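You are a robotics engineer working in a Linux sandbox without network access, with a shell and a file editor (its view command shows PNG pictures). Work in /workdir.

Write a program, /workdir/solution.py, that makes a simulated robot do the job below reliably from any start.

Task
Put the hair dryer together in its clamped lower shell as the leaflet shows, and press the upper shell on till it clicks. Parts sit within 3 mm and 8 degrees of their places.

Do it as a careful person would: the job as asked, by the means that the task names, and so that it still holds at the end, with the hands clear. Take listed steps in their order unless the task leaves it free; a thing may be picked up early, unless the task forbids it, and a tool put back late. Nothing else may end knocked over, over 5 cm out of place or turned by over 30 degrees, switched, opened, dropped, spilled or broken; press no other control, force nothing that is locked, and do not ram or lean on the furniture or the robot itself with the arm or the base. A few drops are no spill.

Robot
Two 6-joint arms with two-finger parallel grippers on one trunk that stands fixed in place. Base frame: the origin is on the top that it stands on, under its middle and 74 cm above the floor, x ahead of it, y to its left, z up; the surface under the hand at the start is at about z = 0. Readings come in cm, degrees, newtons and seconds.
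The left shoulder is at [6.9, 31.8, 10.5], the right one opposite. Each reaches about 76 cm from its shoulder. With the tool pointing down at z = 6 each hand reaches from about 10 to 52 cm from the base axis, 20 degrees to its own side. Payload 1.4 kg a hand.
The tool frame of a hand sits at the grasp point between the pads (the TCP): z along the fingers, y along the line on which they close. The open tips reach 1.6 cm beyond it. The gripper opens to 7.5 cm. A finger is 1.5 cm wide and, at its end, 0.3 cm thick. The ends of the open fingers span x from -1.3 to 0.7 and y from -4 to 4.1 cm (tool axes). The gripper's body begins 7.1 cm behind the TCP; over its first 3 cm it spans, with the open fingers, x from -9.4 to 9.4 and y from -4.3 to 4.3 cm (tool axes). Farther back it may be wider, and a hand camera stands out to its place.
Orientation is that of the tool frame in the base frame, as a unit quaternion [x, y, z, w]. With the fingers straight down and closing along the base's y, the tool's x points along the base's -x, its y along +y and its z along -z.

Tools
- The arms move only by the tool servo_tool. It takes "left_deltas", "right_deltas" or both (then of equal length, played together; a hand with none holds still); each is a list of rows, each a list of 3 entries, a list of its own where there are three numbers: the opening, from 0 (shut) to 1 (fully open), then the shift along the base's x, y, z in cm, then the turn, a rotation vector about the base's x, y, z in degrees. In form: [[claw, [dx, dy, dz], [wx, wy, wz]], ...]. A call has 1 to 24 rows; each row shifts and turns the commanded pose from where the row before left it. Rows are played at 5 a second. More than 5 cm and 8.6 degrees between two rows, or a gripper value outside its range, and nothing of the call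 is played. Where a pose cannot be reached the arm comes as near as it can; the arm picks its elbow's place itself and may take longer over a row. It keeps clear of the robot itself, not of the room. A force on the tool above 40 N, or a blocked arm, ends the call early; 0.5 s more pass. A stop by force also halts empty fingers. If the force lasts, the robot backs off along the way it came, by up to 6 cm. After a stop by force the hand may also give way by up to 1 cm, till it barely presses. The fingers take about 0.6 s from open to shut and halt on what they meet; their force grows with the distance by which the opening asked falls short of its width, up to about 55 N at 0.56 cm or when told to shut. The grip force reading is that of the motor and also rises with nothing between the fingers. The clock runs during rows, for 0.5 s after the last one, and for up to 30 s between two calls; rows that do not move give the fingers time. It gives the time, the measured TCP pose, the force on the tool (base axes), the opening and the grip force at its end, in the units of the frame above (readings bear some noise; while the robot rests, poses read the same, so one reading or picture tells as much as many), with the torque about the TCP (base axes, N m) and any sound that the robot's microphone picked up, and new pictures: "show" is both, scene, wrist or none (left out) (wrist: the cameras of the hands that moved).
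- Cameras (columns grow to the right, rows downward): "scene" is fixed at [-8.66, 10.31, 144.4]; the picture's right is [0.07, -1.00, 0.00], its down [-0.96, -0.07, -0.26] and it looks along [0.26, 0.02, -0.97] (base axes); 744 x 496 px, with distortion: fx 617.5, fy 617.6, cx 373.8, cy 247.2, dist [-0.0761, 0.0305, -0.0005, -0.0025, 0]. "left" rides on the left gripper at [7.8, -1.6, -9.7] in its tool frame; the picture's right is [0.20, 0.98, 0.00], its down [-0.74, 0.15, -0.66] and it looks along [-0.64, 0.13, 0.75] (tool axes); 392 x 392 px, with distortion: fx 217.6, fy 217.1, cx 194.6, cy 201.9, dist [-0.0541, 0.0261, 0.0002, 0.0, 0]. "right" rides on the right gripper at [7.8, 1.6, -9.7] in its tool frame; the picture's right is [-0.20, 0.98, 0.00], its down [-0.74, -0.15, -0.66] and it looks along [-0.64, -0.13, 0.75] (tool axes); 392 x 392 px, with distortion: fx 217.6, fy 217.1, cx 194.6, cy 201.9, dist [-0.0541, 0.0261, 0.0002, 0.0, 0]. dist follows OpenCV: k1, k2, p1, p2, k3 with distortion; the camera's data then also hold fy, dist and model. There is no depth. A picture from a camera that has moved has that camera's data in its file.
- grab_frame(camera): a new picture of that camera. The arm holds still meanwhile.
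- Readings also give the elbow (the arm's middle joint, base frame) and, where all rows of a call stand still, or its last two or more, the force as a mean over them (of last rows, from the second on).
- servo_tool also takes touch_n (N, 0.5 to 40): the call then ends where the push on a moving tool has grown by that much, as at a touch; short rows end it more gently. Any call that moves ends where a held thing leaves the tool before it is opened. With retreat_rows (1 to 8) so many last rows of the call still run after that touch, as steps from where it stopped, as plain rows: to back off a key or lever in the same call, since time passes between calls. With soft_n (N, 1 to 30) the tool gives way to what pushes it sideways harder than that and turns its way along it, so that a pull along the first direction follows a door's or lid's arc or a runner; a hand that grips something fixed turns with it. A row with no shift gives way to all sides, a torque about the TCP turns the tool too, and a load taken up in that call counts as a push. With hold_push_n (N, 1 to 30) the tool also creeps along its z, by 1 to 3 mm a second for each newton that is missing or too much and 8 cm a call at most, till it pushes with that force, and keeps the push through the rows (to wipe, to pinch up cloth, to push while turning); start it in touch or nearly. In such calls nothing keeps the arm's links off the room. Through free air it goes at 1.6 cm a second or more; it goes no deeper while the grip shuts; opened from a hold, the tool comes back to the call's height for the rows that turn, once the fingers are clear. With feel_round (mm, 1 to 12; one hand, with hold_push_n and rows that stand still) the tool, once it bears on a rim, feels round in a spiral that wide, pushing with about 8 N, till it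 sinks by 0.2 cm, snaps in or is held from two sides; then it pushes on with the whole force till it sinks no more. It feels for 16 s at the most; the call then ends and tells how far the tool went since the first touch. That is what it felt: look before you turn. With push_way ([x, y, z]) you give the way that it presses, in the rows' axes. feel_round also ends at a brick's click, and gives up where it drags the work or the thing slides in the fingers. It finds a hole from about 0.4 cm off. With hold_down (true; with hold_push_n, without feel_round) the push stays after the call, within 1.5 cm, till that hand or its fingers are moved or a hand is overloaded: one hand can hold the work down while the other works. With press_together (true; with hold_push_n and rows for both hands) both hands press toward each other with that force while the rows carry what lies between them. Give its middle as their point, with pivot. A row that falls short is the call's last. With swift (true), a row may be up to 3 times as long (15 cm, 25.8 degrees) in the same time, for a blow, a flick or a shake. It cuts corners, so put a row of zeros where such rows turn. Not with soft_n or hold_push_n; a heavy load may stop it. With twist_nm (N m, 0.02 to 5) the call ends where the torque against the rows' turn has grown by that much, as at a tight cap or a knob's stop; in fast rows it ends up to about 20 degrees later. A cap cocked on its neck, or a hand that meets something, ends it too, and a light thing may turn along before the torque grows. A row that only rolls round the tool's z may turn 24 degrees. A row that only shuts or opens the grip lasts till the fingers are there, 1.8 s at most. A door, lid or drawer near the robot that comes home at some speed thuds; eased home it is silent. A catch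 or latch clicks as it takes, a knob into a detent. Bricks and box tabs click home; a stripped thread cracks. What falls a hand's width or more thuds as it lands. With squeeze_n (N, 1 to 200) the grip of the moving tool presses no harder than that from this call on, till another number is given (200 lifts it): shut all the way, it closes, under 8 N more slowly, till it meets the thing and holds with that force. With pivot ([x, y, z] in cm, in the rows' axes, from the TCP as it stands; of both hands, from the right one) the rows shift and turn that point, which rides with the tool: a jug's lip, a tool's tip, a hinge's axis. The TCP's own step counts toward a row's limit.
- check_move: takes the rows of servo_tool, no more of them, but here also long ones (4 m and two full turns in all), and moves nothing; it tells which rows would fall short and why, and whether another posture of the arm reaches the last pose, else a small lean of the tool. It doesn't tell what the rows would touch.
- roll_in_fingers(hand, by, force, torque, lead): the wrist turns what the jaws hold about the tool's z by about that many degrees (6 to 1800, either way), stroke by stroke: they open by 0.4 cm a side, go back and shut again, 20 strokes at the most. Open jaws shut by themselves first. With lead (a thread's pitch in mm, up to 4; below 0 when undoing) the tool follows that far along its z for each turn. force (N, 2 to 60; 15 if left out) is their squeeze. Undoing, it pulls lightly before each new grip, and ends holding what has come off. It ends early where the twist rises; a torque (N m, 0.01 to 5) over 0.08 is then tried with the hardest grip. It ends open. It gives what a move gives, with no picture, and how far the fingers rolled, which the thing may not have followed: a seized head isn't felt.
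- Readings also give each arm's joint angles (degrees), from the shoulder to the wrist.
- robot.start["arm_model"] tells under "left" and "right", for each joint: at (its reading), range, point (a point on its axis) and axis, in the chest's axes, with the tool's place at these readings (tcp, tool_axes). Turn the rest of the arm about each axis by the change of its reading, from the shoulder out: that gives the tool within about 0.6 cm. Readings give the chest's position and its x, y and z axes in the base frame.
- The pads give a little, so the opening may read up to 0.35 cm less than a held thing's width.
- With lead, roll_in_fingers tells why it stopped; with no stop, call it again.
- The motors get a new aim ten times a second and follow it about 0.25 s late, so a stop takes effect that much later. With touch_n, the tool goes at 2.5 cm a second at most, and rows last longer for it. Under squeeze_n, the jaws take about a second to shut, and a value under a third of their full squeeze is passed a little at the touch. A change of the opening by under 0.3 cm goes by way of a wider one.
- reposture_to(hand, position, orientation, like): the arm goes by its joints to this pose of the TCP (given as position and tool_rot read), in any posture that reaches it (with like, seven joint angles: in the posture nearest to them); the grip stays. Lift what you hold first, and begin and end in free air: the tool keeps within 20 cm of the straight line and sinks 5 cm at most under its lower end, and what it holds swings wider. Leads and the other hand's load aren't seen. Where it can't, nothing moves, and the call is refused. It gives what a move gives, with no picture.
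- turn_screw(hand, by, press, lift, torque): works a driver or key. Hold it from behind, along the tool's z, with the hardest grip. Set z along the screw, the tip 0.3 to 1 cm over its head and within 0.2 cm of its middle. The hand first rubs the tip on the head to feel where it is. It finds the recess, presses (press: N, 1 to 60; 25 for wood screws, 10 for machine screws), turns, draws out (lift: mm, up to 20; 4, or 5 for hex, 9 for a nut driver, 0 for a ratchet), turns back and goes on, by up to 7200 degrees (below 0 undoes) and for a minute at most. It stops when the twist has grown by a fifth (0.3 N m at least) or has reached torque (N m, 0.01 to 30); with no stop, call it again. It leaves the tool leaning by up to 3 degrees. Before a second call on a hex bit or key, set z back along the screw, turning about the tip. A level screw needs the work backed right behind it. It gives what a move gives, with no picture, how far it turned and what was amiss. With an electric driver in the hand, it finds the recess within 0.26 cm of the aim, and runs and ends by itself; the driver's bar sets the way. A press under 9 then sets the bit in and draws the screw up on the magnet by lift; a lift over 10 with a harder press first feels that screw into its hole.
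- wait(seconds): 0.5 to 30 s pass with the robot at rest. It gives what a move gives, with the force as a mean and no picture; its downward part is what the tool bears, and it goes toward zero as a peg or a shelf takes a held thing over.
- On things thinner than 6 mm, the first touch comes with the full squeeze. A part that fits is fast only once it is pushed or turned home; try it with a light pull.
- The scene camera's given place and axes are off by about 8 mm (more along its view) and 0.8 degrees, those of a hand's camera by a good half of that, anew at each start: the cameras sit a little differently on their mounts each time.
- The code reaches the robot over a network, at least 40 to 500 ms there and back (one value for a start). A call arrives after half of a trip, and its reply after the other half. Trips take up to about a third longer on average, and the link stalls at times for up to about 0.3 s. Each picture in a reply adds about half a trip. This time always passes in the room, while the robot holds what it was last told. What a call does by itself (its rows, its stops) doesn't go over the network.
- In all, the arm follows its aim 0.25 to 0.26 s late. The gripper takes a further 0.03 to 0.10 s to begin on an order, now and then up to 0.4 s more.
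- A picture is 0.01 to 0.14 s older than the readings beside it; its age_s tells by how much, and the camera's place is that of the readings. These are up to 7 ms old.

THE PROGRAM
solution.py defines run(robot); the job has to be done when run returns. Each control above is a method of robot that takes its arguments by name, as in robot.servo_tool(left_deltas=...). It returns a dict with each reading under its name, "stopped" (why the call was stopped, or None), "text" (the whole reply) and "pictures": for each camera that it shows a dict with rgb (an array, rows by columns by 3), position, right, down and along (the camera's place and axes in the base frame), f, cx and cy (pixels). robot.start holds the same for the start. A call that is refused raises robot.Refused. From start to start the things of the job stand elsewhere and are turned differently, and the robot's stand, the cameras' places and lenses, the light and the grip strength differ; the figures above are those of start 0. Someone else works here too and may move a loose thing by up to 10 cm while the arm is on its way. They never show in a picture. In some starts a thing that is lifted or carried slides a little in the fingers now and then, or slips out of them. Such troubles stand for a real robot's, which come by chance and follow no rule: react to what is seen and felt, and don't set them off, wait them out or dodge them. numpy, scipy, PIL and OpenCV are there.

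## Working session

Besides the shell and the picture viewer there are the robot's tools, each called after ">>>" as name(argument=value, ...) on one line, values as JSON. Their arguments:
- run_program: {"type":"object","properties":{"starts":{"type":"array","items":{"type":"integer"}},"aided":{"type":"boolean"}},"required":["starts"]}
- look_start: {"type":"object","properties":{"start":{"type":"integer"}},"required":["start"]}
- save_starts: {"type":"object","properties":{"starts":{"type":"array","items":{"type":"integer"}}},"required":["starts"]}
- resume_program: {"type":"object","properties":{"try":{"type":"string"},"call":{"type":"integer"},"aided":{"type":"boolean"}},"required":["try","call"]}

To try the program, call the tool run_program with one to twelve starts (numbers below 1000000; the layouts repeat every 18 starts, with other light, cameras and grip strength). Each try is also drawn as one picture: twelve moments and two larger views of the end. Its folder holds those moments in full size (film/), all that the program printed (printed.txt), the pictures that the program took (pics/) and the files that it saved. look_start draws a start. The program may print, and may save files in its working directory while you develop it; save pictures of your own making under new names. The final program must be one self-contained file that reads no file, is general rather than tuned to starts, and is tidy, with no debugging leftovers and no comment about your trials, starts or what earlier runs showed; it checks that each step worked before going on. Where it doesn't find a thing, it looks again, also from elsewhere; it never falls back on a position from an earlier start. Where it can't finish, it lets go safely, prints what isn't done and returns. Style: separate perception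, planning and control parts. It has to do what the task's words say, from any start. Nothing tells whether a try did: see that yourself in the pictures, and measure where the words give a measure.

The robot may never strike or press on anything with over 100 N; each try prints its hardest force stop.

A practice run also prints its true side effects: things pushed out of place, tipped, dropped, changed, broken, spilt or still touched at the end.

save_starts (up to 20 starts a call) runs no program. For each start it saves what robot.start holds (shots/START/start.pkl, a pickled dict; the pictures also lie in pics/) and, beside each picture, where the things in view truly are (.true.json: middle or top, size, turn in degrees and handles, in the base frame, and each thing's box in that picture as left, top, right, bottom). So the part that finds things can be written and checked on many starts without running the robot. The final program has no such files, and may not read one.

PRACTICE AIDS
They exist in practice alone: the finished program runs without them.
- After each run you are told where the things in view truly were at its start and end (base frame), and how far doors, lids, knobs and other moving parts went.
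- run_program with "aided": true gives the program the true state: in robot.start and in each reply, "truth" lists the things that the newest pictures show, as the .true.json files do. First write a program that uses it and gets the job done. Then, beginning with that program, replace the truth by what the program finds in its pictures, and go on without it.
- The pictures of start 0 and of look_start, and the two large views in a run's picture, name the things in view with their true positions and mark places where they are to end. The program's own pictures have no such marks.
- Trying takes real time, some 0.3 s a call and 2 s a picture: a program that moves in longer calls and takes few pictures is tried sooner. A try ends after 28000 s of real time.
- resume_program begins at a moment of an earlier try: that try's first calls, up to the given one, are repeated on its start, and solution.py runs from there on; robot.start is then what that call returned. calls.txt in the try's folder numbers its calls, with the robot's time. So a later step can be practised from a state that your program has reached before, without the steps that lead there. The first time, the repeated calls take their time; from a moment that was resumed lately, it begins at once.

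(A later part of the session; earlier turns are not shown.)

```bash
cd /workdir && ls -la . src dev tmp runs | head -150 && cat build.sh
```

```text
.:
total 48
drwxr-xr-x  9 agent agent 4096 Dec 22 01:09 .
drwxr-xr-x 22 root  root  4096 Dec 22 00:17 ..
-rwxr-xr-x  1 agent agent  463 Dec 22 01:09 build.sh
drwxr-xr-x  3 agent agent 4096 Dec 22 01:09 dev
drwxr-xr-x  2 agent agent 4096 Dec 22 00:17 pics
drwxr-xr-x  9 agent agent 4096 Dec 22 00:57 runs
drwxr-xr-x 27 agent agent 4096 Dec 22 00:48 shots
-rw-r--r--  1 agent agent 1321 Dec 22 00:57 solution.py
drwxr-xr-x  2 agent agent 4096 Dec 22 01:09 src
drwxr-xr-x  3 agent agent 4096 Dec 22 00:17 start0
drwxr-xr-x  2 agent agent 4096 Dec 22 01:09 tmp

dev:
total 116
drwxr-xr-x 3 agent agent  4096 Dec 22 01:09 .
drwxr-xr-x 9 agent agent  4096 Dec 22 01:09 ..
drwxr-xr-x 2 agent agent  4096 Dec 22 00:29 __pycache__
-rw-r--r-- 1 agent agent  1944 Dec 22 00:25 base.py
-rw-r--r-- 1 agent agent  2926 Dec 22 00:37 dbg.py
-rw-r--r-- 1 agent agent  3934 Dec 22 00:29 ex.py
-rw-r--r-- 1 agent agent   919 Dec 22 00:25 ex1.py
-rw-r--r-- 1 agent agent  2255 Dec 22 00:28 kin.py
-rw-r--r-- 1 agent agent   386 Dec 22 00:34 lg.py
-rw-r--r-- 1 agent agent  4719 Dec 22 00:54 models.py
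-rw-r--r-- 1 agent agent   697 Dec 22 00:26 mos.py
-rw-r--r-- 1 agent agent  7067 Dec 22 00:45 rig.py
-rw-r--r-- 1 agent agent 45071 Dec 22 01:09 sol.py
-rw-r--r-- 1 agent agent  9389 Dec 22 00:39 vis.py

runs:
total 36
drwxr-xr-x 9 agent agent 4096 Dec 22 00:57 .
drwxr-xr-x 9 agent agent 4096 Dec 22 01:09 ..
drwxr-xr-x 3 agent agent 4096 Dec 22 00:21 002_start1
drwxr-xr-x 4 agent agent 4096 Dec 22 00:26 003_start4
drwxr-xr-x 4 agent agent 4096 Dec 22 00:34 004_start10
drwxr-xr-x 4 agent agent 4096 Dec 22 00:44 005_start2
drwxr-xr-x 4 agent agent 4096 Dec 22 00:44 005_start3
drwxr-xr-x 4 agent agent 4096 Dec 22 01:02 007_start23
drwxr-xr-x 4 agent agent 4096 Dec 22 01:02 007_start4

src:
total 56
drwxr-xr-x 2 agent agent  4096 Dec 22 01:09 .
drwxr-xr-x 9 agent agent  4096 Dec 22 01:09 ..
-rw-r--r-- 1 agent agent  7698 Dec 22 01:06 10_geometry.py
-rw-r--r-- 1 agent agent 16318 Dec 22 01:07 20_shapes.py
-rw-r--r-- 1 agent agent 21055 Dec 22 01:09 30_vision.py

tmp:
total 158872
drwxr-xr-x 2 agent agent      4096 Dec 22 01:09 .
drwxr-xr-x 9 agent agent      4096 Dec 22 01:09 ..
-rw-r--r-- 1 agent agent     37303 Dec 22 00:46 B_004_start10.pkl
-rw-r--r-- 1 agent agent     37303 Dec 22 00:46 B_005_start2.pkl
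-rw-r--r-- 1 agent agent     37303 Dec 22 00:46 B_005_start3.pkl
-rw-r--r-- 1 agent agent   1447482 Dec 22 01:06 a.png
-rw-r--r-- 1 agent agent   1791495 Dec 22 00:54 b.png
-rw-r--r-- 1 agent agent      2567 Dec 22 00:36 c1.py
-rw-r--r-- 1 agent agent       747 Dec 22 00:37 c2.py
-rw-r--r-- 1 agent agent       427 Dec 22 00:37 c3.py
-rw-r--r-- 1 agent agent       383 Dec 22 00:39 c4.py
-rw-r--r-- 1 agent agent      2248 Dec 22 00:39 c5.py
-rw-r--r-- 1 agent agent      1431 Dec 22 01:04 c6.py
-rw-r--r-- 1 agent agent      1542 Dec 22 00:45 e1.py
-rw-r--r-- 1 agent agent      1674 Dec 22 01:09 e2.py
-rw-r--r-- 1 agent agent 156640832 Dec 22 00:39 fix3.pkl
-rw-r--r-- 1 agent agent      1778 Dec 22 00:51 g1.py
-rw-r--r-- 1 agent agent       829 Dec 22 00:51 g2.py
-rw-r--r-- 1 agent agent      4121 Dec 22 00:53 g3.py
-rw-r--r-- 1 agent agent       448 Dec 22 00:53 grip.pkl
-rw-r--r-- 1 agent agent      1094 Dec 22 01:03 j1.py
-rw-r--r-- 1 agent agent      1285 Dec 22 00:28 k.py
-rw-r--r-- 1 agent agent      1054 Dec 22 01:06 l1.py
-rw-r--r-- 1 agent agent    788332 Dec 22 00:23 leaf.png
-rw-r--r-- 1 agent agent      1099 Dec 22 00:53 p1.py
-rw-r--r-- 1 agent agent      2665 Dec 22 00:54 p2.py
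-rw-r--r-- 1 agent agent       590 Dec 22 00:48 t0.py
-rw-r--r-- 1 agent agent   1788156 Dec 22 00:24 w.png
-rw-r--r-- 1 agent agent       224 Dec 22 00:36 x0.npy
#!/bin/bash
# ./build.sh [driver]: concatenates src into dev/sol.py; solution.py is the plain program, or a dev wrapper around it
cd /workdir && cat src/*.py > dev/sol.py
if [ -z "$1" ]; then cp dev/sol.py solution.py; else
 n=sol_$(date +%H%M%S); mkdir -p dev/v; cp dev/sol.py dev/v/$n.py
 printf "import sys; sys.path[:0] = ['/workdir/dev', '/workdir/dev/v']\nimport $n as S, trace_\ndef run(robot): trace_.drive(S, robot, '$1', ${2:-None})\n" > solution.py
fi
```

```bash
cd /workdir && cat src/10_geometry.py
```

```text
"""Assemble a hair dryer in its clamped lower shell with two light arms.

Perception  finds the workplace and the parts by fitting shape models to the pictures. One Kalman filter holds
            their poses together with the errors of the arms and cameras.
Planning    chooses views, grips (by way of the table where one grip will not do) and clear paths.
Control     moves the arms, checks each grip and each fit, and tries again where one fails.

Lengths are in cm, angles in degrees, poses are 4 x 4 matrices. The dryer's frame has its origin on the table under
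the crossing of barrel and handle, y toward the nozzle and x away from the handle. A fitted part has the same axes.
"""
from dataclasses import dataclass, field
from functools import cached_property, partial

import cv2
import numpy as np
from scipy.spatial import ConvexHull
from scipy.spatial.transform import Rotation

# ======================================================================================================================
# Geometry
# ======================================================================================================================

DEG = np.pi / 180


def turn(axis, degrees):
    angle = np.radians(degrees)
    T = np.tile(np.eye(4), np.shape(angle) + (1, 1))
    i, j = (axis + 1) % 3, (axis + 2) % 3
    T[..., i, i] = T[..., j, j] = np.cos(angle)
    T[..., j, i], T[..., i, j] = np.sin(angle), -np.sin(angle)
    return T


rx, ry, rz = (partial(turn, axis) for axis in range(3))


def shift(x=0., y=0., z=0.):
    xyz = np.stack(np.broadcast_arrays(x, y, z), -1)
    T = np.tile(np.eye(4), xyz.shape[:-1] + (1, 1))
    T[..., :3, 3] = xyz
    return T


def pose(rotation, position):
    T = shift(*np.moveaxis(np.asarray(position, float), -1, 0))
    T[..., :3, :3] = rotation.as_matrix()
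    return T


inv = np.linalg.inv


def apply(T, points):
    offset = T[..., None, :3, 3] if T.ndim > 2 else T[:3, 3]
    return np.asarray(points, float) @ T[..., :3, :3].swapaxes(-1, -2) + offset


def length(v):
    return np.sqrt(np.square(v).sum(-1))


def unit(v):
    return v / (length(v)[..., None] + 1e-12)


def twist(x):
    """Pose from a shift and a rotation vector in radians."""
    return pose(Rotation.from_rotvec(x[..., 3:]), x[..., :3])


def untwist(T):
    return np.concatenate([T[..., :3, 3], Rotation.from_matrix(T[..., :3, :3]).as_rotvec()], -1)


def difference(A, B):
    """Shift and turn (degrees) along the base's axes that take A to B."""
    rotation = Rotation.from_matrix(B[..., :3, :3] @ A[..., :3, :3].swapaxes(-1, -2))
    return np.concatenate([B[..., :3, 3] - A[..., :3, 3], rotation.as_rotvec(degrees=True)], -1)


def stepped(T, step):
    """The pose that differs from T by that shift and turn."""
    step = np.asarray(step, float)
    rotation = Rotation.from_rotvec(step[..., 3:], degrees=True) * Rotation.from_matrix(T[:3, :3])
    return pose(rotation, T[:3, 3] + step[..., :3])


def tilt_of(T):
    return np.degrees(np.arccos(np.clip(T[..., 2, 2], -1, 1)))


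def grid(*axes):
    return np.stack(np.meshgrid(*axes, indexing='ij'), -1).reshape(-1, len(axes)).astype(float)


# ======================================================================================================================
# The robot
# ======================================================================================================================

HANDS = ('left', 'right')
BASE = {'left': np.array([6., 30., 10.5]), 'right': np.array([6., -30., 10.5])}
AXES = (2, 1, 1, 1, 0, 2)
LINKS = np.array([[2, 0, 0], [0, 0, 26.4], [24.5, 0, 6], [0, 0, -7.4], [0, 0, 0], [-4.4, 0, -16.63]])
LINK_MASSES = (0, 1.5, 1., .4, .4, .8)
JOINT_LOW = np.array([-148., -88., -66., -178., -88., -118.])
JOINT_HIGH = np.array([148., 118., 85., -2., 88., 118.])
DOWN = np.diag([-1., 1., -1., 1.])
FULL_OPENING = 7.5
TIP = 1.6

# Sections of a finger: z, back edge, front edge, inner face, outer face (the last two from the jaw's plane).
FINGER = np.array([[TIP, -.67, .6, 0, .256], [-1.14, -3.02, .635, .07, .716], [-3.42, -5.14, .665, .24, 1.635],
                   [-5.04, -7.19, .685, .345, 2.274], [-6.18, -9.5, .7, .42, 2.4]])

# Balls (x, y, z, radius) that cover the links, each in its link's frame, and the hand without its fingers.
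LINK_BALLS = [np.array(balls, float) for balls in (
    [[0, 0, -6.5, 4.5], [1, 0, -1, 5]],
    [[0, 0, 6, 3.7], [0, 0, 11, 3.5], [0, 0, 16, 3.5], [0, 0, 21, 3.8], [0, 0, 26.4, 4.8]],
    [[3, 0, 5, 4.5], [9, 0, 6, 3.3], [14, 0, 6, 3.3], [19, 0, 6, 3.3], [24.5, 0, 6, 4]],
    [[0, 0, -6, 3.8], [5, 0, -7.4, 4.2]])]
PALM_BALLS = np.array([[-4.4, 0, -14, 3.4], [-4.4, 0, -10.8, 3.6], [2, 0, -12.5, 1.5], [5, 0, -11.8, 1.5]]
                      + [[x, y, -7.9, 1.2] for x in (-8.5, -4.4, -.2) for y in (-3.5, 0, 3.5)])
CAMERA_BALL = {'left': [8.8, -1.8, -10.8, 2.4], 'right': [8.8, 1.8, -10.8, 2.4]}
ARM_BALL_COUNT = sum(map(len, LINK_BALLS))


def link_frames(hand, q):
    """Frames of the six links and of the tool for joint angles q."""
    T, frames = shift(*BASE[hand]), []
    for k, (axis, link) in enumerate(zip(AXES, LINKS)):
        frames.append(T @ turn(axis, q[..., k]))
        T = frames[-1] @ shift(*link)
    return frames + [T @ DOWN]


def tool_pose(hand, q):
    return link_frames(hand, q)[-1]


def joint_angles(hand, T):
    """Inverse kinematics; not a number where T is out of reach."""
    R = (T @ DOWN)[..., :3, :3]
    wrist = T[..., :3, 3] - R @ LINKS[5] - BASE[hand]
    swing = np.arctan2(wrist[..., 1], wrist[..., 0])
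    M = rz(-swing / DEG)[..., :3, :3] @ R
    pitch = np.arctan2(M[..., 0, 2], M[..., 2, 2])
    out = length(wrist[..., :2]) - LINKS[3, 2] * np.sin(pitch) - LINKS[0, 0]
    up = wrist[..., 2] - LINKS[3, 2] * np.cos(pitch)
    upper, lower = length(LINKS[1]), length(LINKS[2])
    cosine = (out ** 2 + up ** 2 - upper ** 2 - lower ** 2) / (2 * upper * lower)
    bend = np.arccos(np.where(abs(cosine) <= 1, cosine, np.nan))
    shoulder = np.arctan2(out, up) - np.arctan2(lower * np.sin(bend), upper + lower * cosine)
    elbow = bend - np.arctan2(LINKS[2, 0], LINKS[2, 2])
    side, roll = -np.arcsin(np.clip(M[..., 1, 2], -1, 1)), np.arctan2(M[..., 1, 0], M[..., 1, 1])
    return np.stack([swing, shoulder, elbow, pitch - shoulder - elbow, side, roll], -1) / DEG


def joint_room(q):
    """Degrees that are left to the nearest joint limit."""
    return np.nan_to_num(np.minimum(q - JOINT_LOW, JOINT_HIGH - q).min(-1), nan=-99.)


def gravity_torques(hand, q):
    frames = link_frames(hand, q)
    middles = np.array([apply(T, link / 2) for T, link in zip(frames, LINKS)])
    return np.array([np.cross(LINK_MASSES[k:] @ (middles[k:] - frames[k][:3, 3]), [0, 0, -.0981]) @ frames[k][:3, axis]
                     for k, axis in enumerate(AXES)])


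def finger_balls(opening):
    balls = []
    for z in (1.45, 1., .45, -.2, -1.1, -2.2, -3.5, -5., -6.2):
        back, front, inner, outer = (np.interp(-z, -FINGER[:, 0], column) for column in FINGER.T[1:])
        radius = (outer - inner) / 2
        for x in np.linspace(back + radius, front - radius, 3 if z > -3 else 4):
            balls += [[x, side * (opening / 2 + inner + radius), z, radius] for side in (-1, 1)]
    return np.array(balls)


def robot_balls(hand, q, opening, load=()):
    """Centres and radii of the balls that cover an arm, its hand and a load given in the tool's frame."""
    frames = link_frames(hand, q)
    tool = np.vstack([PALM_BALLS, CAMERA_BALL[hand], finger_balls(opening), *load])
    sets = list(zip(frames, LINK_BALLS)) + [(frames[-1], tool)]
    return (np.concatenate([apply(T, balls[:, :3]) for T, balls in sets], -2),
            np.concatenate([balls[:, 3] for _, balls in sets]))
```

```bash
cd /workdir && cat src/20_shapes.py
```

```text
# ======================================================================================================================
# Shapes
# ======================================================================================================================

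# Tones that a pixel can have: mean and spread of its log brightness, log red/green and log green/blue, all against
# the table's.
TONES = {
    'table': ((-.08, 0, 0), (.26, .022, .028)), 'shadow': ((-.6, .005, .02), (.25, .025, .04)),
    'pale': ((0, -.025, -.11), (.25, .025, .035)), 'grey': ((-.6, -.035, -.11), (.25, .035, .045)),
    'dark': ((-1.35, -.05, -.14), (.4, .06, .08)), 'blue': ((-.6, -.31, -.32), (.35, .075, .055)),
    'tan': ((-.75, .085, .17), (.45, .04, .08)), 'teal': ((-.75, -.7, -.16), (.45, .19, .06)),
    'red': ((-1., .82, -.02), (.45, .23, .1)), 'yellow': ((-.6, .15, .88), (.45, .07, .27)),
    'amber': ((-.6, .49, .58), (.4, .1, .2)), 'orange': ((-.9, .72, .33), (.5, .16, .17))}

# Paints of the models: colour in full light and the tones that it shows.
PAINTS = {
    'table': ((188, 184, 156), ('table', 'shadow')), 'white': ((205, 205, 195), ('pale', 'grey')),
    'paper': ((215, 210, 195), ('pale', 'table')), 'print': ((95, 115, 125), ('blue', 'grey', 'dark')),
    'metal': ((135, 135, 135), ('grey', 'pale', 'dark')), 'grey': ((85, 85, 85), ('dark', 'grey')),
    'dark': ((62, 62, 62), ('dark',)), 'black': ((42, 42, 42), ('dark', 'grey')), 'blue': ((75, 112, 140), ('blue',)),
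    'tan': ((165, 145, 95), ('tan', 'dark')), 'wire': ((75, 72, 65), ('tan', 'dark', 'grey')),
    'teal': ((50, 135, 135), ('teal',)), 'red': ((165, 45, 40), ('red',)), 'yellow': ((200, 165, 40), ('yellow',)),
    'amber': ((205, 110, 35), ('amber',)), 'orange': ((180, 75, 35), ('orange', 'amber'))}
PAINT = {name: k for k, name in enumerate(PAINTS)}
PAINT_RGB = np.array([rgb for rgb, _ in PAINTS.values()], float)
PAINT_TONES = np.array([[tone in tones for tone in TONES] for _, tones in PAINTS.values()], np.float32)


def loft(loops, paint, closed=False):
    """A solid (vertices, triangles, paint) through equally long loops of points."""
    loops = np.asarray(loops, float)
    count, size = loops.shape[:2]
    at = np.arange(count * size).reshape(count, size)
    a, b = (at, np.roll(at, -1, 0)) if closed else (at[:-1], at[1:])
    a1, b1 = np.roll(a, -1, 1), np.roll(b, -1, 1)
    faces = [np.stack([a, a1, b1], -1).reshape(-1, 3), np.stack([a, b1, b], -1).reshape(-1, 3)]
    if not closed:
        cap = np.array([face for k in range(size // 2 - 1)
                        for face in ([k, k + 1, size - 2 - k], [k, size - 2 - k, size - 1 - k])])
        faces += [at[0][cap[:, ::-1]], at[-1][cap]]
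    vertices, faces = loops.reshape(-1, 3), np.concatenate(faces)
    return vertices, faces if np.linalg.det(vertices[faces]).sum() > 0 else faces[:, ::-1], PAINT[paint]


def rectangle(xs, ys, z):
    return [(xs[i], ys[j], z) for i, j in ((0, 0), (1, 0), (1, 1), (0, 1))]


def around(half, middle=0.):
    return middle - half, middle + half


def box(xs, ys, zs, paint):
    return loft([rectangle(xs, ys, z) for z in zs], paint)


def rod(profile, paint, sides=24):
    """Solid of revolution about y; the profile holds (y, radius)."""
    a = np.arange(sides) * 2 * np.pi / sides
    return loft([np.c_[r * np.cos(a), np.full(sides, y), r * np.sin(a)] for y, r in profile], paint)


def tube(profile, wall, paint, arc=(0, 360), sides=14):
    """Wall of revolution about y; the profile holds (y, outer radius)."""
    loop = np.array([(y, r - wall) for y, r in profile] + profile[::-1])
    full = arc == (0, 360)
    angles = np.radians(np.linspace(*arc, sides + (not full), endpoint=not full))
    return loft([np.c_[loop[:, 1] * np.cos(a), loop[:, 0], loop[:, 1] * np.sin(a)] for a in angles], paint, full)


def moved(T, *solids):
    return [(apply(T, vertices), faces, paint) for vertices, faces, paint in solids]


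class Mesh:
    """Triangles of some solids, with points spread along their edges. Edges of the vague solids are not used."""

    def __init__(self, solids, vague=(), spacing=.25):
        self.solids = list(solids) + list(vague)
        starts = np.cumsum([0] + [len(vertices) for vertices, _, _ in self.solids])
        self.vertices = np.concatenate([vertices for vertices, _, _ in self.solids])
        self.faces = np.concatenate([faces + k for (_, faces, _), k in zip(self.solids, starts)])
        self.paints = np.concatenate([np.full(len(faces), paint) for _, faces, paint in self.solids])
        a, b, c = self.vertices[self.faces].swapaxes(0, 1)
        self.normals = unit(np.cross(b - a, c - a))
        self.middle = (self.vertices.min(0) + self.vertices.max(0)) / 2
        self.radius = length(self.vertices - self.middle).max()

        halves = np.sort(np.stack([self.faces, np.roll(self.faces, -1, 1)], -1).reshape(-1, 2))
        order = np.lexsort(halves.T)
        ends, sides = halves[order[::2]], (order // 3).reshape(-1, 2)
        bend = (self.normals[sides[:, 0]] * self.normals[sides[:, 1]]).sum(1)
        start, run = self.vertices[ends[:, 0]], self.vertices[ends[:, 1]] - self.vertices[ends[:, 0]]
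        used = (bend < .9999) & (ends[:, 0] < starts[len(solids)]) & (length(run) > .3 * spacing)
        count = np.where(used, np.ceil(length(run) / spacing), 0).astype(int)
        edge = np.repeat(np.arange(len(ends)), count)
        share = (np.arange(len(edge)) - (np.cumsum(count) - count)[edge] + .5) / count[edge]
        self.points = start[edge] + run[edge] * share[:, None]
        self.runs = run[edge] / count[edge, None]
        self.sides, self.sharp = sides[edge], bend[edge] < .8


@dataclass
class Block:
    """A box, or a cylinder along y, that a hand has to keep out of."""
    T: np.ndarray
    half: np.ndarray
    round: bool = False

    def placed(self, T):
        return Block(T @ self.T, self.half, self.round)

    def distance(self, points):
        p = abs(apply(inv(self.T), points))
        beyond = (np.stack([np.hypot(p[..., 0], p[..., 2]), p[..., 1]], -1) - self.half[:2] if self.round
                  else p - self.half)
        return length(np.maximum(beyond, 0)) + np.minimum(beyond.max(-1), 0)


def block(xs, ys, zs, round=False):
    limits = np.array([xs, ys, zs], float)
    return Block(shift(*limits.mean(1)), abs(limits[:, 1] - limits[:, 0]) / 2, round)


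def drum(radius, ys, z=0.):
    return block(around(radius), ys, around(radius, z), True)


@dataclass
class Pinch:
    """A way to hold a part: across `axis` through `middle`, the fingertips stopping one of `standoffs` short of it."""
    axis: str
    width: float
    standoffs: tuple
    middle: tuple = (0., 0., 0.)
    cost: float = 0.


@dataclass(eq=False)
class Thing:
    name: str
    mesh: Mesh
    blocks: list
    rests: list = field(default_factory=lambda: [shift()])   # the ways it can lie on the table, the usual one first
    seat: np.ndarray = None      # its place in the dryer
    entry: float = 0.            # how far above its place it first meets the lower shell
    pinches: tuple = ()
    reversible: bool = False     # it also fits turned by 180 degrees about z
    round: bool = False          # it also fits rolled about y


def gripper_mesh(hand, opening):
    side = 1 if hand == 'left' else -1
    fingers = [loft([rectangle((back, front), (s * (opening / 2 + inner), s * (opening / 2 + outer)), z)
                     for z, back, front, inner, outer in FINGER], 'dark') for s in (-1, 1)]
    carriage = np.array([opening / 2 - 3.5, opening / 2 + 2.4])
    return Mesh(fingers, [box((-9.4, .9), around(4.3), (-10, -7.1), 'dark'),
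                          box((-1.5, .7), side * carriage, (-7.2, -6.1), 'dark'),
                          box((-9.4, -6.5), -side * carriage, (-7.2, -6.1), 'dark')])


AXIS_Z, FLOOR_Z, PLATE_Z, TRAY_Z = 5.27, 4.05, .6, .3
BARREL = [(-5.01, 4.01), (2.3, 4.01), (4.8, 3.05), (6.5, 2.98), (11.1, 2.98)]
NOZZLE = [(11.1, 2.98), (12.45, 2.98)]
HANDLE_END, HANDLE_HALF, HANDLE_WALL = -16.63, 1.8, .255
POCKETS = {'cool-air button': (-5.62, .755, 1.162), 'heat switch': (-7.93, .755, 1.162),
           'speed switch': (-10.24, .755, 1.162), 'capacitor': (-12.76, .61, .957)}
CLAMPS = [limits for s in (-1, 1) for limits in (((-14.02, -12.09), (s * 1.89, s * 3.17), (PLATE_Z, 4.45)),
                                                 ((s * 2.85, s * 4.15), (8.29, 9.99), (PLATE_Z, 3.99)))]
DISCS = {'nozzle grille': (shift(-1, -5, 3), 2.6, 11.845, 'metal'), 'lint filter': (shift(0, 0, 4.1), 3.6, -3.115, 'white'),
         'intake grille': (shift(0, 5, 4.1), 3.6, -4.32, 'grey')}


def lower_shell():
    plate = (-17.55, 5.45), (-6.4, 13.6), (0, PLATE_Z)
    lower, inner = (180, 360), HANDLE_HALF - HANDLE_WALL
    ribs = [tube([(y - .1, r), (y + .1, r)], .33, 'metal', lower)
            for r, ys in ((3.65, (-4.7, -3.94, -3.5, -2.73, -2.195, 2.19)), (2.64, (5.345, 11.125, 11.47, 12.22)))
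            for y in ys]
    solids = [box(*plate, 'blue'), *moved(shift(z=AXIS_Z), tube(BARREL, .35, 'black', lower), *ribs),
              box((HANDLE_END, -3.8), around(inner), (3.75, FLOOR_Z), 'black'),
              box((HANDLE_END, HANDLE_END + HANDLE_WALL), around(.645), (FLOOR_Z, 4.65), 'black'),
              *(box(*clamp, 'orange') for clamp in CLAMPS)]
    for s in (-1, 1):
        solids += [box((HANDLE_END, -3.9), (s * inner, s * HANDLE_HALF), (3.75, AXIS_Z), 'black'),
                   box((HANDLE_END, HANDLE_END + HANDLE_WALL), (s * .645, s * inner), (FLOOR_Z, AXIS_Z), 'black'),
                   box(around(.1, -15.62), (s * .7, s * inner), (FLOOR_Z, 5.19), 'metal')]
    for x, a, b in POCKETS.values():
        solids.append(loft([rectangle(around(a + wall, x), around(b + wall), z)
                            for wall, z in ((0, FLOOR_Z), (0, 4.7), (.2, 4.7), (.2, FLOOR_Z))], 'metal', True))
    blocks = [block(*plate), block(around(4.01), (-5.01, 3.6), (1.3, AXIS_Z)), block(around(3.), (3.6, 12.45), (2.3, AXIS_Z)),
              block((HANDLE_END, -4), around(HANDLE_HALF), (3.75, AXIS_Z)), *(block(*clamp) for clamp in CLAMPS)]
    return Thing('lower shell', Mesh(solids, moved(shift(z=AXIS_Z), tube(NOZZLE, .35, 'metal', lower))), blocks)


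def rack():
    boxes = [((-5.5, 15.3), (-8.03, 11.), (0, TRAY_Z)), (around(2.47, -1), around(.59, -5), (TRAY_Z, 2.1)),
             *((around(3.27), around(.59, y), (TRAY_Z, 2.97)) for y in (0, 5))]
    nests = [block((7, 14), (-6.5, 9.5), (TRAY_Z, 2.))]
    return Thing('rack', Mesh([box(*limits, 'blue') for limits in boxes]), [block(*limits) for limits in boxes] + nests)


def leaflet():
    """An A3 sheet that leans back from its lower edge, with the outlines of its ten pictures."""
    pictures = [[(1.5, 22.2), (6.6, 23.3), (8.5, 18), (3.2, 17)], [(9.8, 17.6), (17, 20.5), (17, 14.1), (10.8, 14.1)],
                [(17.5, 20), (22.8, 21.5), (24.6, 16.3), (19.2, 15.2)], [(27.4, 18.4), (33, 20.5), (33, 14.1), (28.5, 14.1)],
                [(33.5, 20), (38.8, 21.5), (40.6, 16.3), (35.2, 15.2)], [(1, 1), (16.9, 1), (15, 10.7), (1, 10.7)],
                [(17.5, 7), (23, 9.5), (24.8, 3.5), (19.3, 2.2)], [(25.4, 8.8), (31, 10.4), (32.6, 5), (27.2, 3.7)],
                [(33.5, 2.4), (40.7, 2.4), (40.7, 10.8), (33.5, 10.8)]]
    sheet = (0, .3), around(21), (0, 29.7)
    prints = [loft([[(x, 21 - u, v) for u, v in corners] for x in (-.03, .02)], 'print') for corners in pictures]
    blocks = [block((0, 2), around(21), (0, 29.7)).placed(ry(27)), block((3, 19.3), around(21), (0, 5)),
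              block((8, 14), around(21), (0, 15))]
    return Thing('leaflet', Mesh(moved(ry(27), box(*sheet, 'paper'), *prints), spacing=.6), blocks)


def box_rests(low, high):
    """Lying on each of a box's faces, upright first."""
    corners = grid(*zip(low, high))
    return [shift(z=-apply(R, corners)[:, 2].min()) @ R for R in (rx(0), ry(90), ry(-90), rx(90), rx(-90), rx(180))]


def heater():
    fins = [solid for angle in (30, 90, 150) for solid in moved(ry(angle), box(around(2.6), around(2.7), around(.05), 'tan'))]
    turns = np.linspace(-3.5, 3.5, 85)
    angle = 2 * np.pi * turns - 1.57
    wire = [np.c_[(2.35 + out) * np.sin(angle), .68 * turns + along, (2.35 + out) * np.cos(angle)]
            for out, along in ((.14, 0), (0, .14), (-.14, 0), (0, -.14))]
    rests = [shift(z=2.6) @ R for R in (ry(0), ry(20), ry(-20))] + [shift(z=2.7) @ rx(90)]
    return Thing('heater coil', Mesh(fins + [loft(np.stack(wire, 1), 'wire')]), [drum(2.6, around(2.7))], rests,
                 shift(0, 8.235, AXIS_Z), 1.3, (Pinch('y', 5.4, (.7,)), Pinch('x', 5.2, (-.9,), cost=3)), round=True)


def fan():
    mesh = Mesh([tube([(-2, 3.6), (2, 3.6)], .22, 'white', sides=36), rod([(0, 1.35), (3.2, 1.35), (3.35, 1.2)], 'metal')],
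                [rod([(-1.3, 3.1), (0, 3.1)], 'orange'), rod([(-1.85, 1.1), (0, 1.1)], 'orange'),
                 rod([(0, 3.2), (1.6, 3.2)], 'wire')])
    return Thing('fan motor', mesh, [drum(3.6, around(2)), drum(1.35, (2, 3.4))],
                 [shift(z=3.6), shift(z=2) @ rx(90)], shift(z=AXIS_Z), 1.5, (Pinch('y', 4., (1.9,)),), round=True)


def disc(name):
    _, radius, y, paint = DISCS[name]
    return Thing(name, Mesh([rod([(-.2, radius), (.2, radius)], paint, 36)]), [drum(radius, around(.2))],
                 [shift(z=.2) @ rx(90)], shift(0, y, AXIS_Z), 1.5, (Pinch('y', .4, (radius - 1.,)),), round=True)


def switch(name, paint, round_knob=False):
    body, knob = (around(.7), around(1.1), around(.95)), (around(.45), around(.45), (.95, 2.15))
    cap = moved(rx(90), rod([(.95, .45), (2.15, .45)], paint, 16)) if round_knob else [box(*knob, paint)]
    return Thing(name, Mesh([box(*body, paint), *cap], spacing=.15), [block(*body), block(*knob)],
                 box_rests((-.7, -1.1, -.95), (.7, 1.1, 2.15))[:5], shift(POCKETS[name][0], 0, FLOOR_Z + .95), .65,
                 (Pinch('y', 2.2, (.35, -.3)), Pinch('x', 1.4, (-.3,), cost=.3)), reversible=True)


def capacitor():
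    body = around(.55), around(.9), around(1.05)
    return Thing('capacitor', Mesh([box(*body, 'amber')], spacing=.15), [block(*body)],
                 box_rests(*np.transpose(body))[:5], shift(POCKETS['capacitor'][0], 0, FLOOR_Z + 1.05), .65,
                 (Pinch('y', 1.8, (.3, -.3)), Pinch('x', 1.1, (-.3,), cost=.3)), reversible=True)


def sleeve():
    flange = around(.25), around(1.1), around(1.2)
    stubs = moved(rz(-90), rod([(-2.65, .43), (-.95, .61), (2.05, .61)], 'dark', 16))
    return Thing('cord sleeve', Mesh([box(*flange, 'dark'), *stubs], spacing=.15),
                 [block(*flange), drum(.6, (-2.65, 2.05)).placed(rz(-90))],
                 [shift(z=1.2), shift(z=1.22) @ ry(17), shift(z=1.22) @ ry(-17)], shift(-16.05, 0, FLOOR_Z + 1.2), 1.2,
                 (Pinch('y', 2.2, (.2, -.4)),))


def upper_shell():
    upper, xs, slot, top = (0, 180), (HANDLE_END, -3.9), (-11., -4.9), 1.5
    inside = (xs[0] + .3, xs[1] - .3), around(HANDLE_HALF - .3)
    handle = loft([rectangle(xs, around(HANDLE_HALF), 0), rectangle(xs, around(HANDLE_HALF), top),
                   rectangle(slot, around(.6), top), rectangle(slot, around(.6), top - .3),
                   rectangle(*inside, top - .3), rectangle(*inside, 0)], 'black', True)
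    mesh = Mesh([tube(BARREL, .35, 'black', upper), handle, tube(NOZZLE, .35, 'metal', upper)], spacing=.35)
    return Thing('upper shell', mesh, [drum(4., (-5.01, 3.6)), drum(3., (3.6, 12.45)), block(xs, around(HANDLE_HALF), (0, top))],
                 [shift()], shift(z=AXIS_Z), 1.9,
                 (Pinch('y', 3.6, (0.,), (-7.5, 0, .35)), Pinch('y', 3.6, (0.,), (-11, 0, .35), .5),
                  Pinch('x', 5.96, (0.,), (0, 8, .35), 2)))


LOWER_SHELL, RACK, LEAFLET, UPPER_SHELL = lower_shell(), rack(), leaflet(), upper_shell()

# In the leaflet's order.
PARTS = [heater(), fan(), disc('nozzle grille'), disc('lint filter'), disc('intake grille'),
         switch('cool-air button', 'teal', round_knob=True), switch('heat switch', 'red'), switch('speed switch', 'yellow'),
         capacitor(), sleeve(), UPPER_SHELL]

# What belongs to the robot's stand: the post of its head and the plates under its arms.
STAND = [block(around(5.5), around(5.5), (0, 10)), block((-12, 3.5), around(3.5), (0, 90)),
         *(block(around(4, base[0]), around(10.2, base[1]), (0, .6)) for base in BASE.values())]
```

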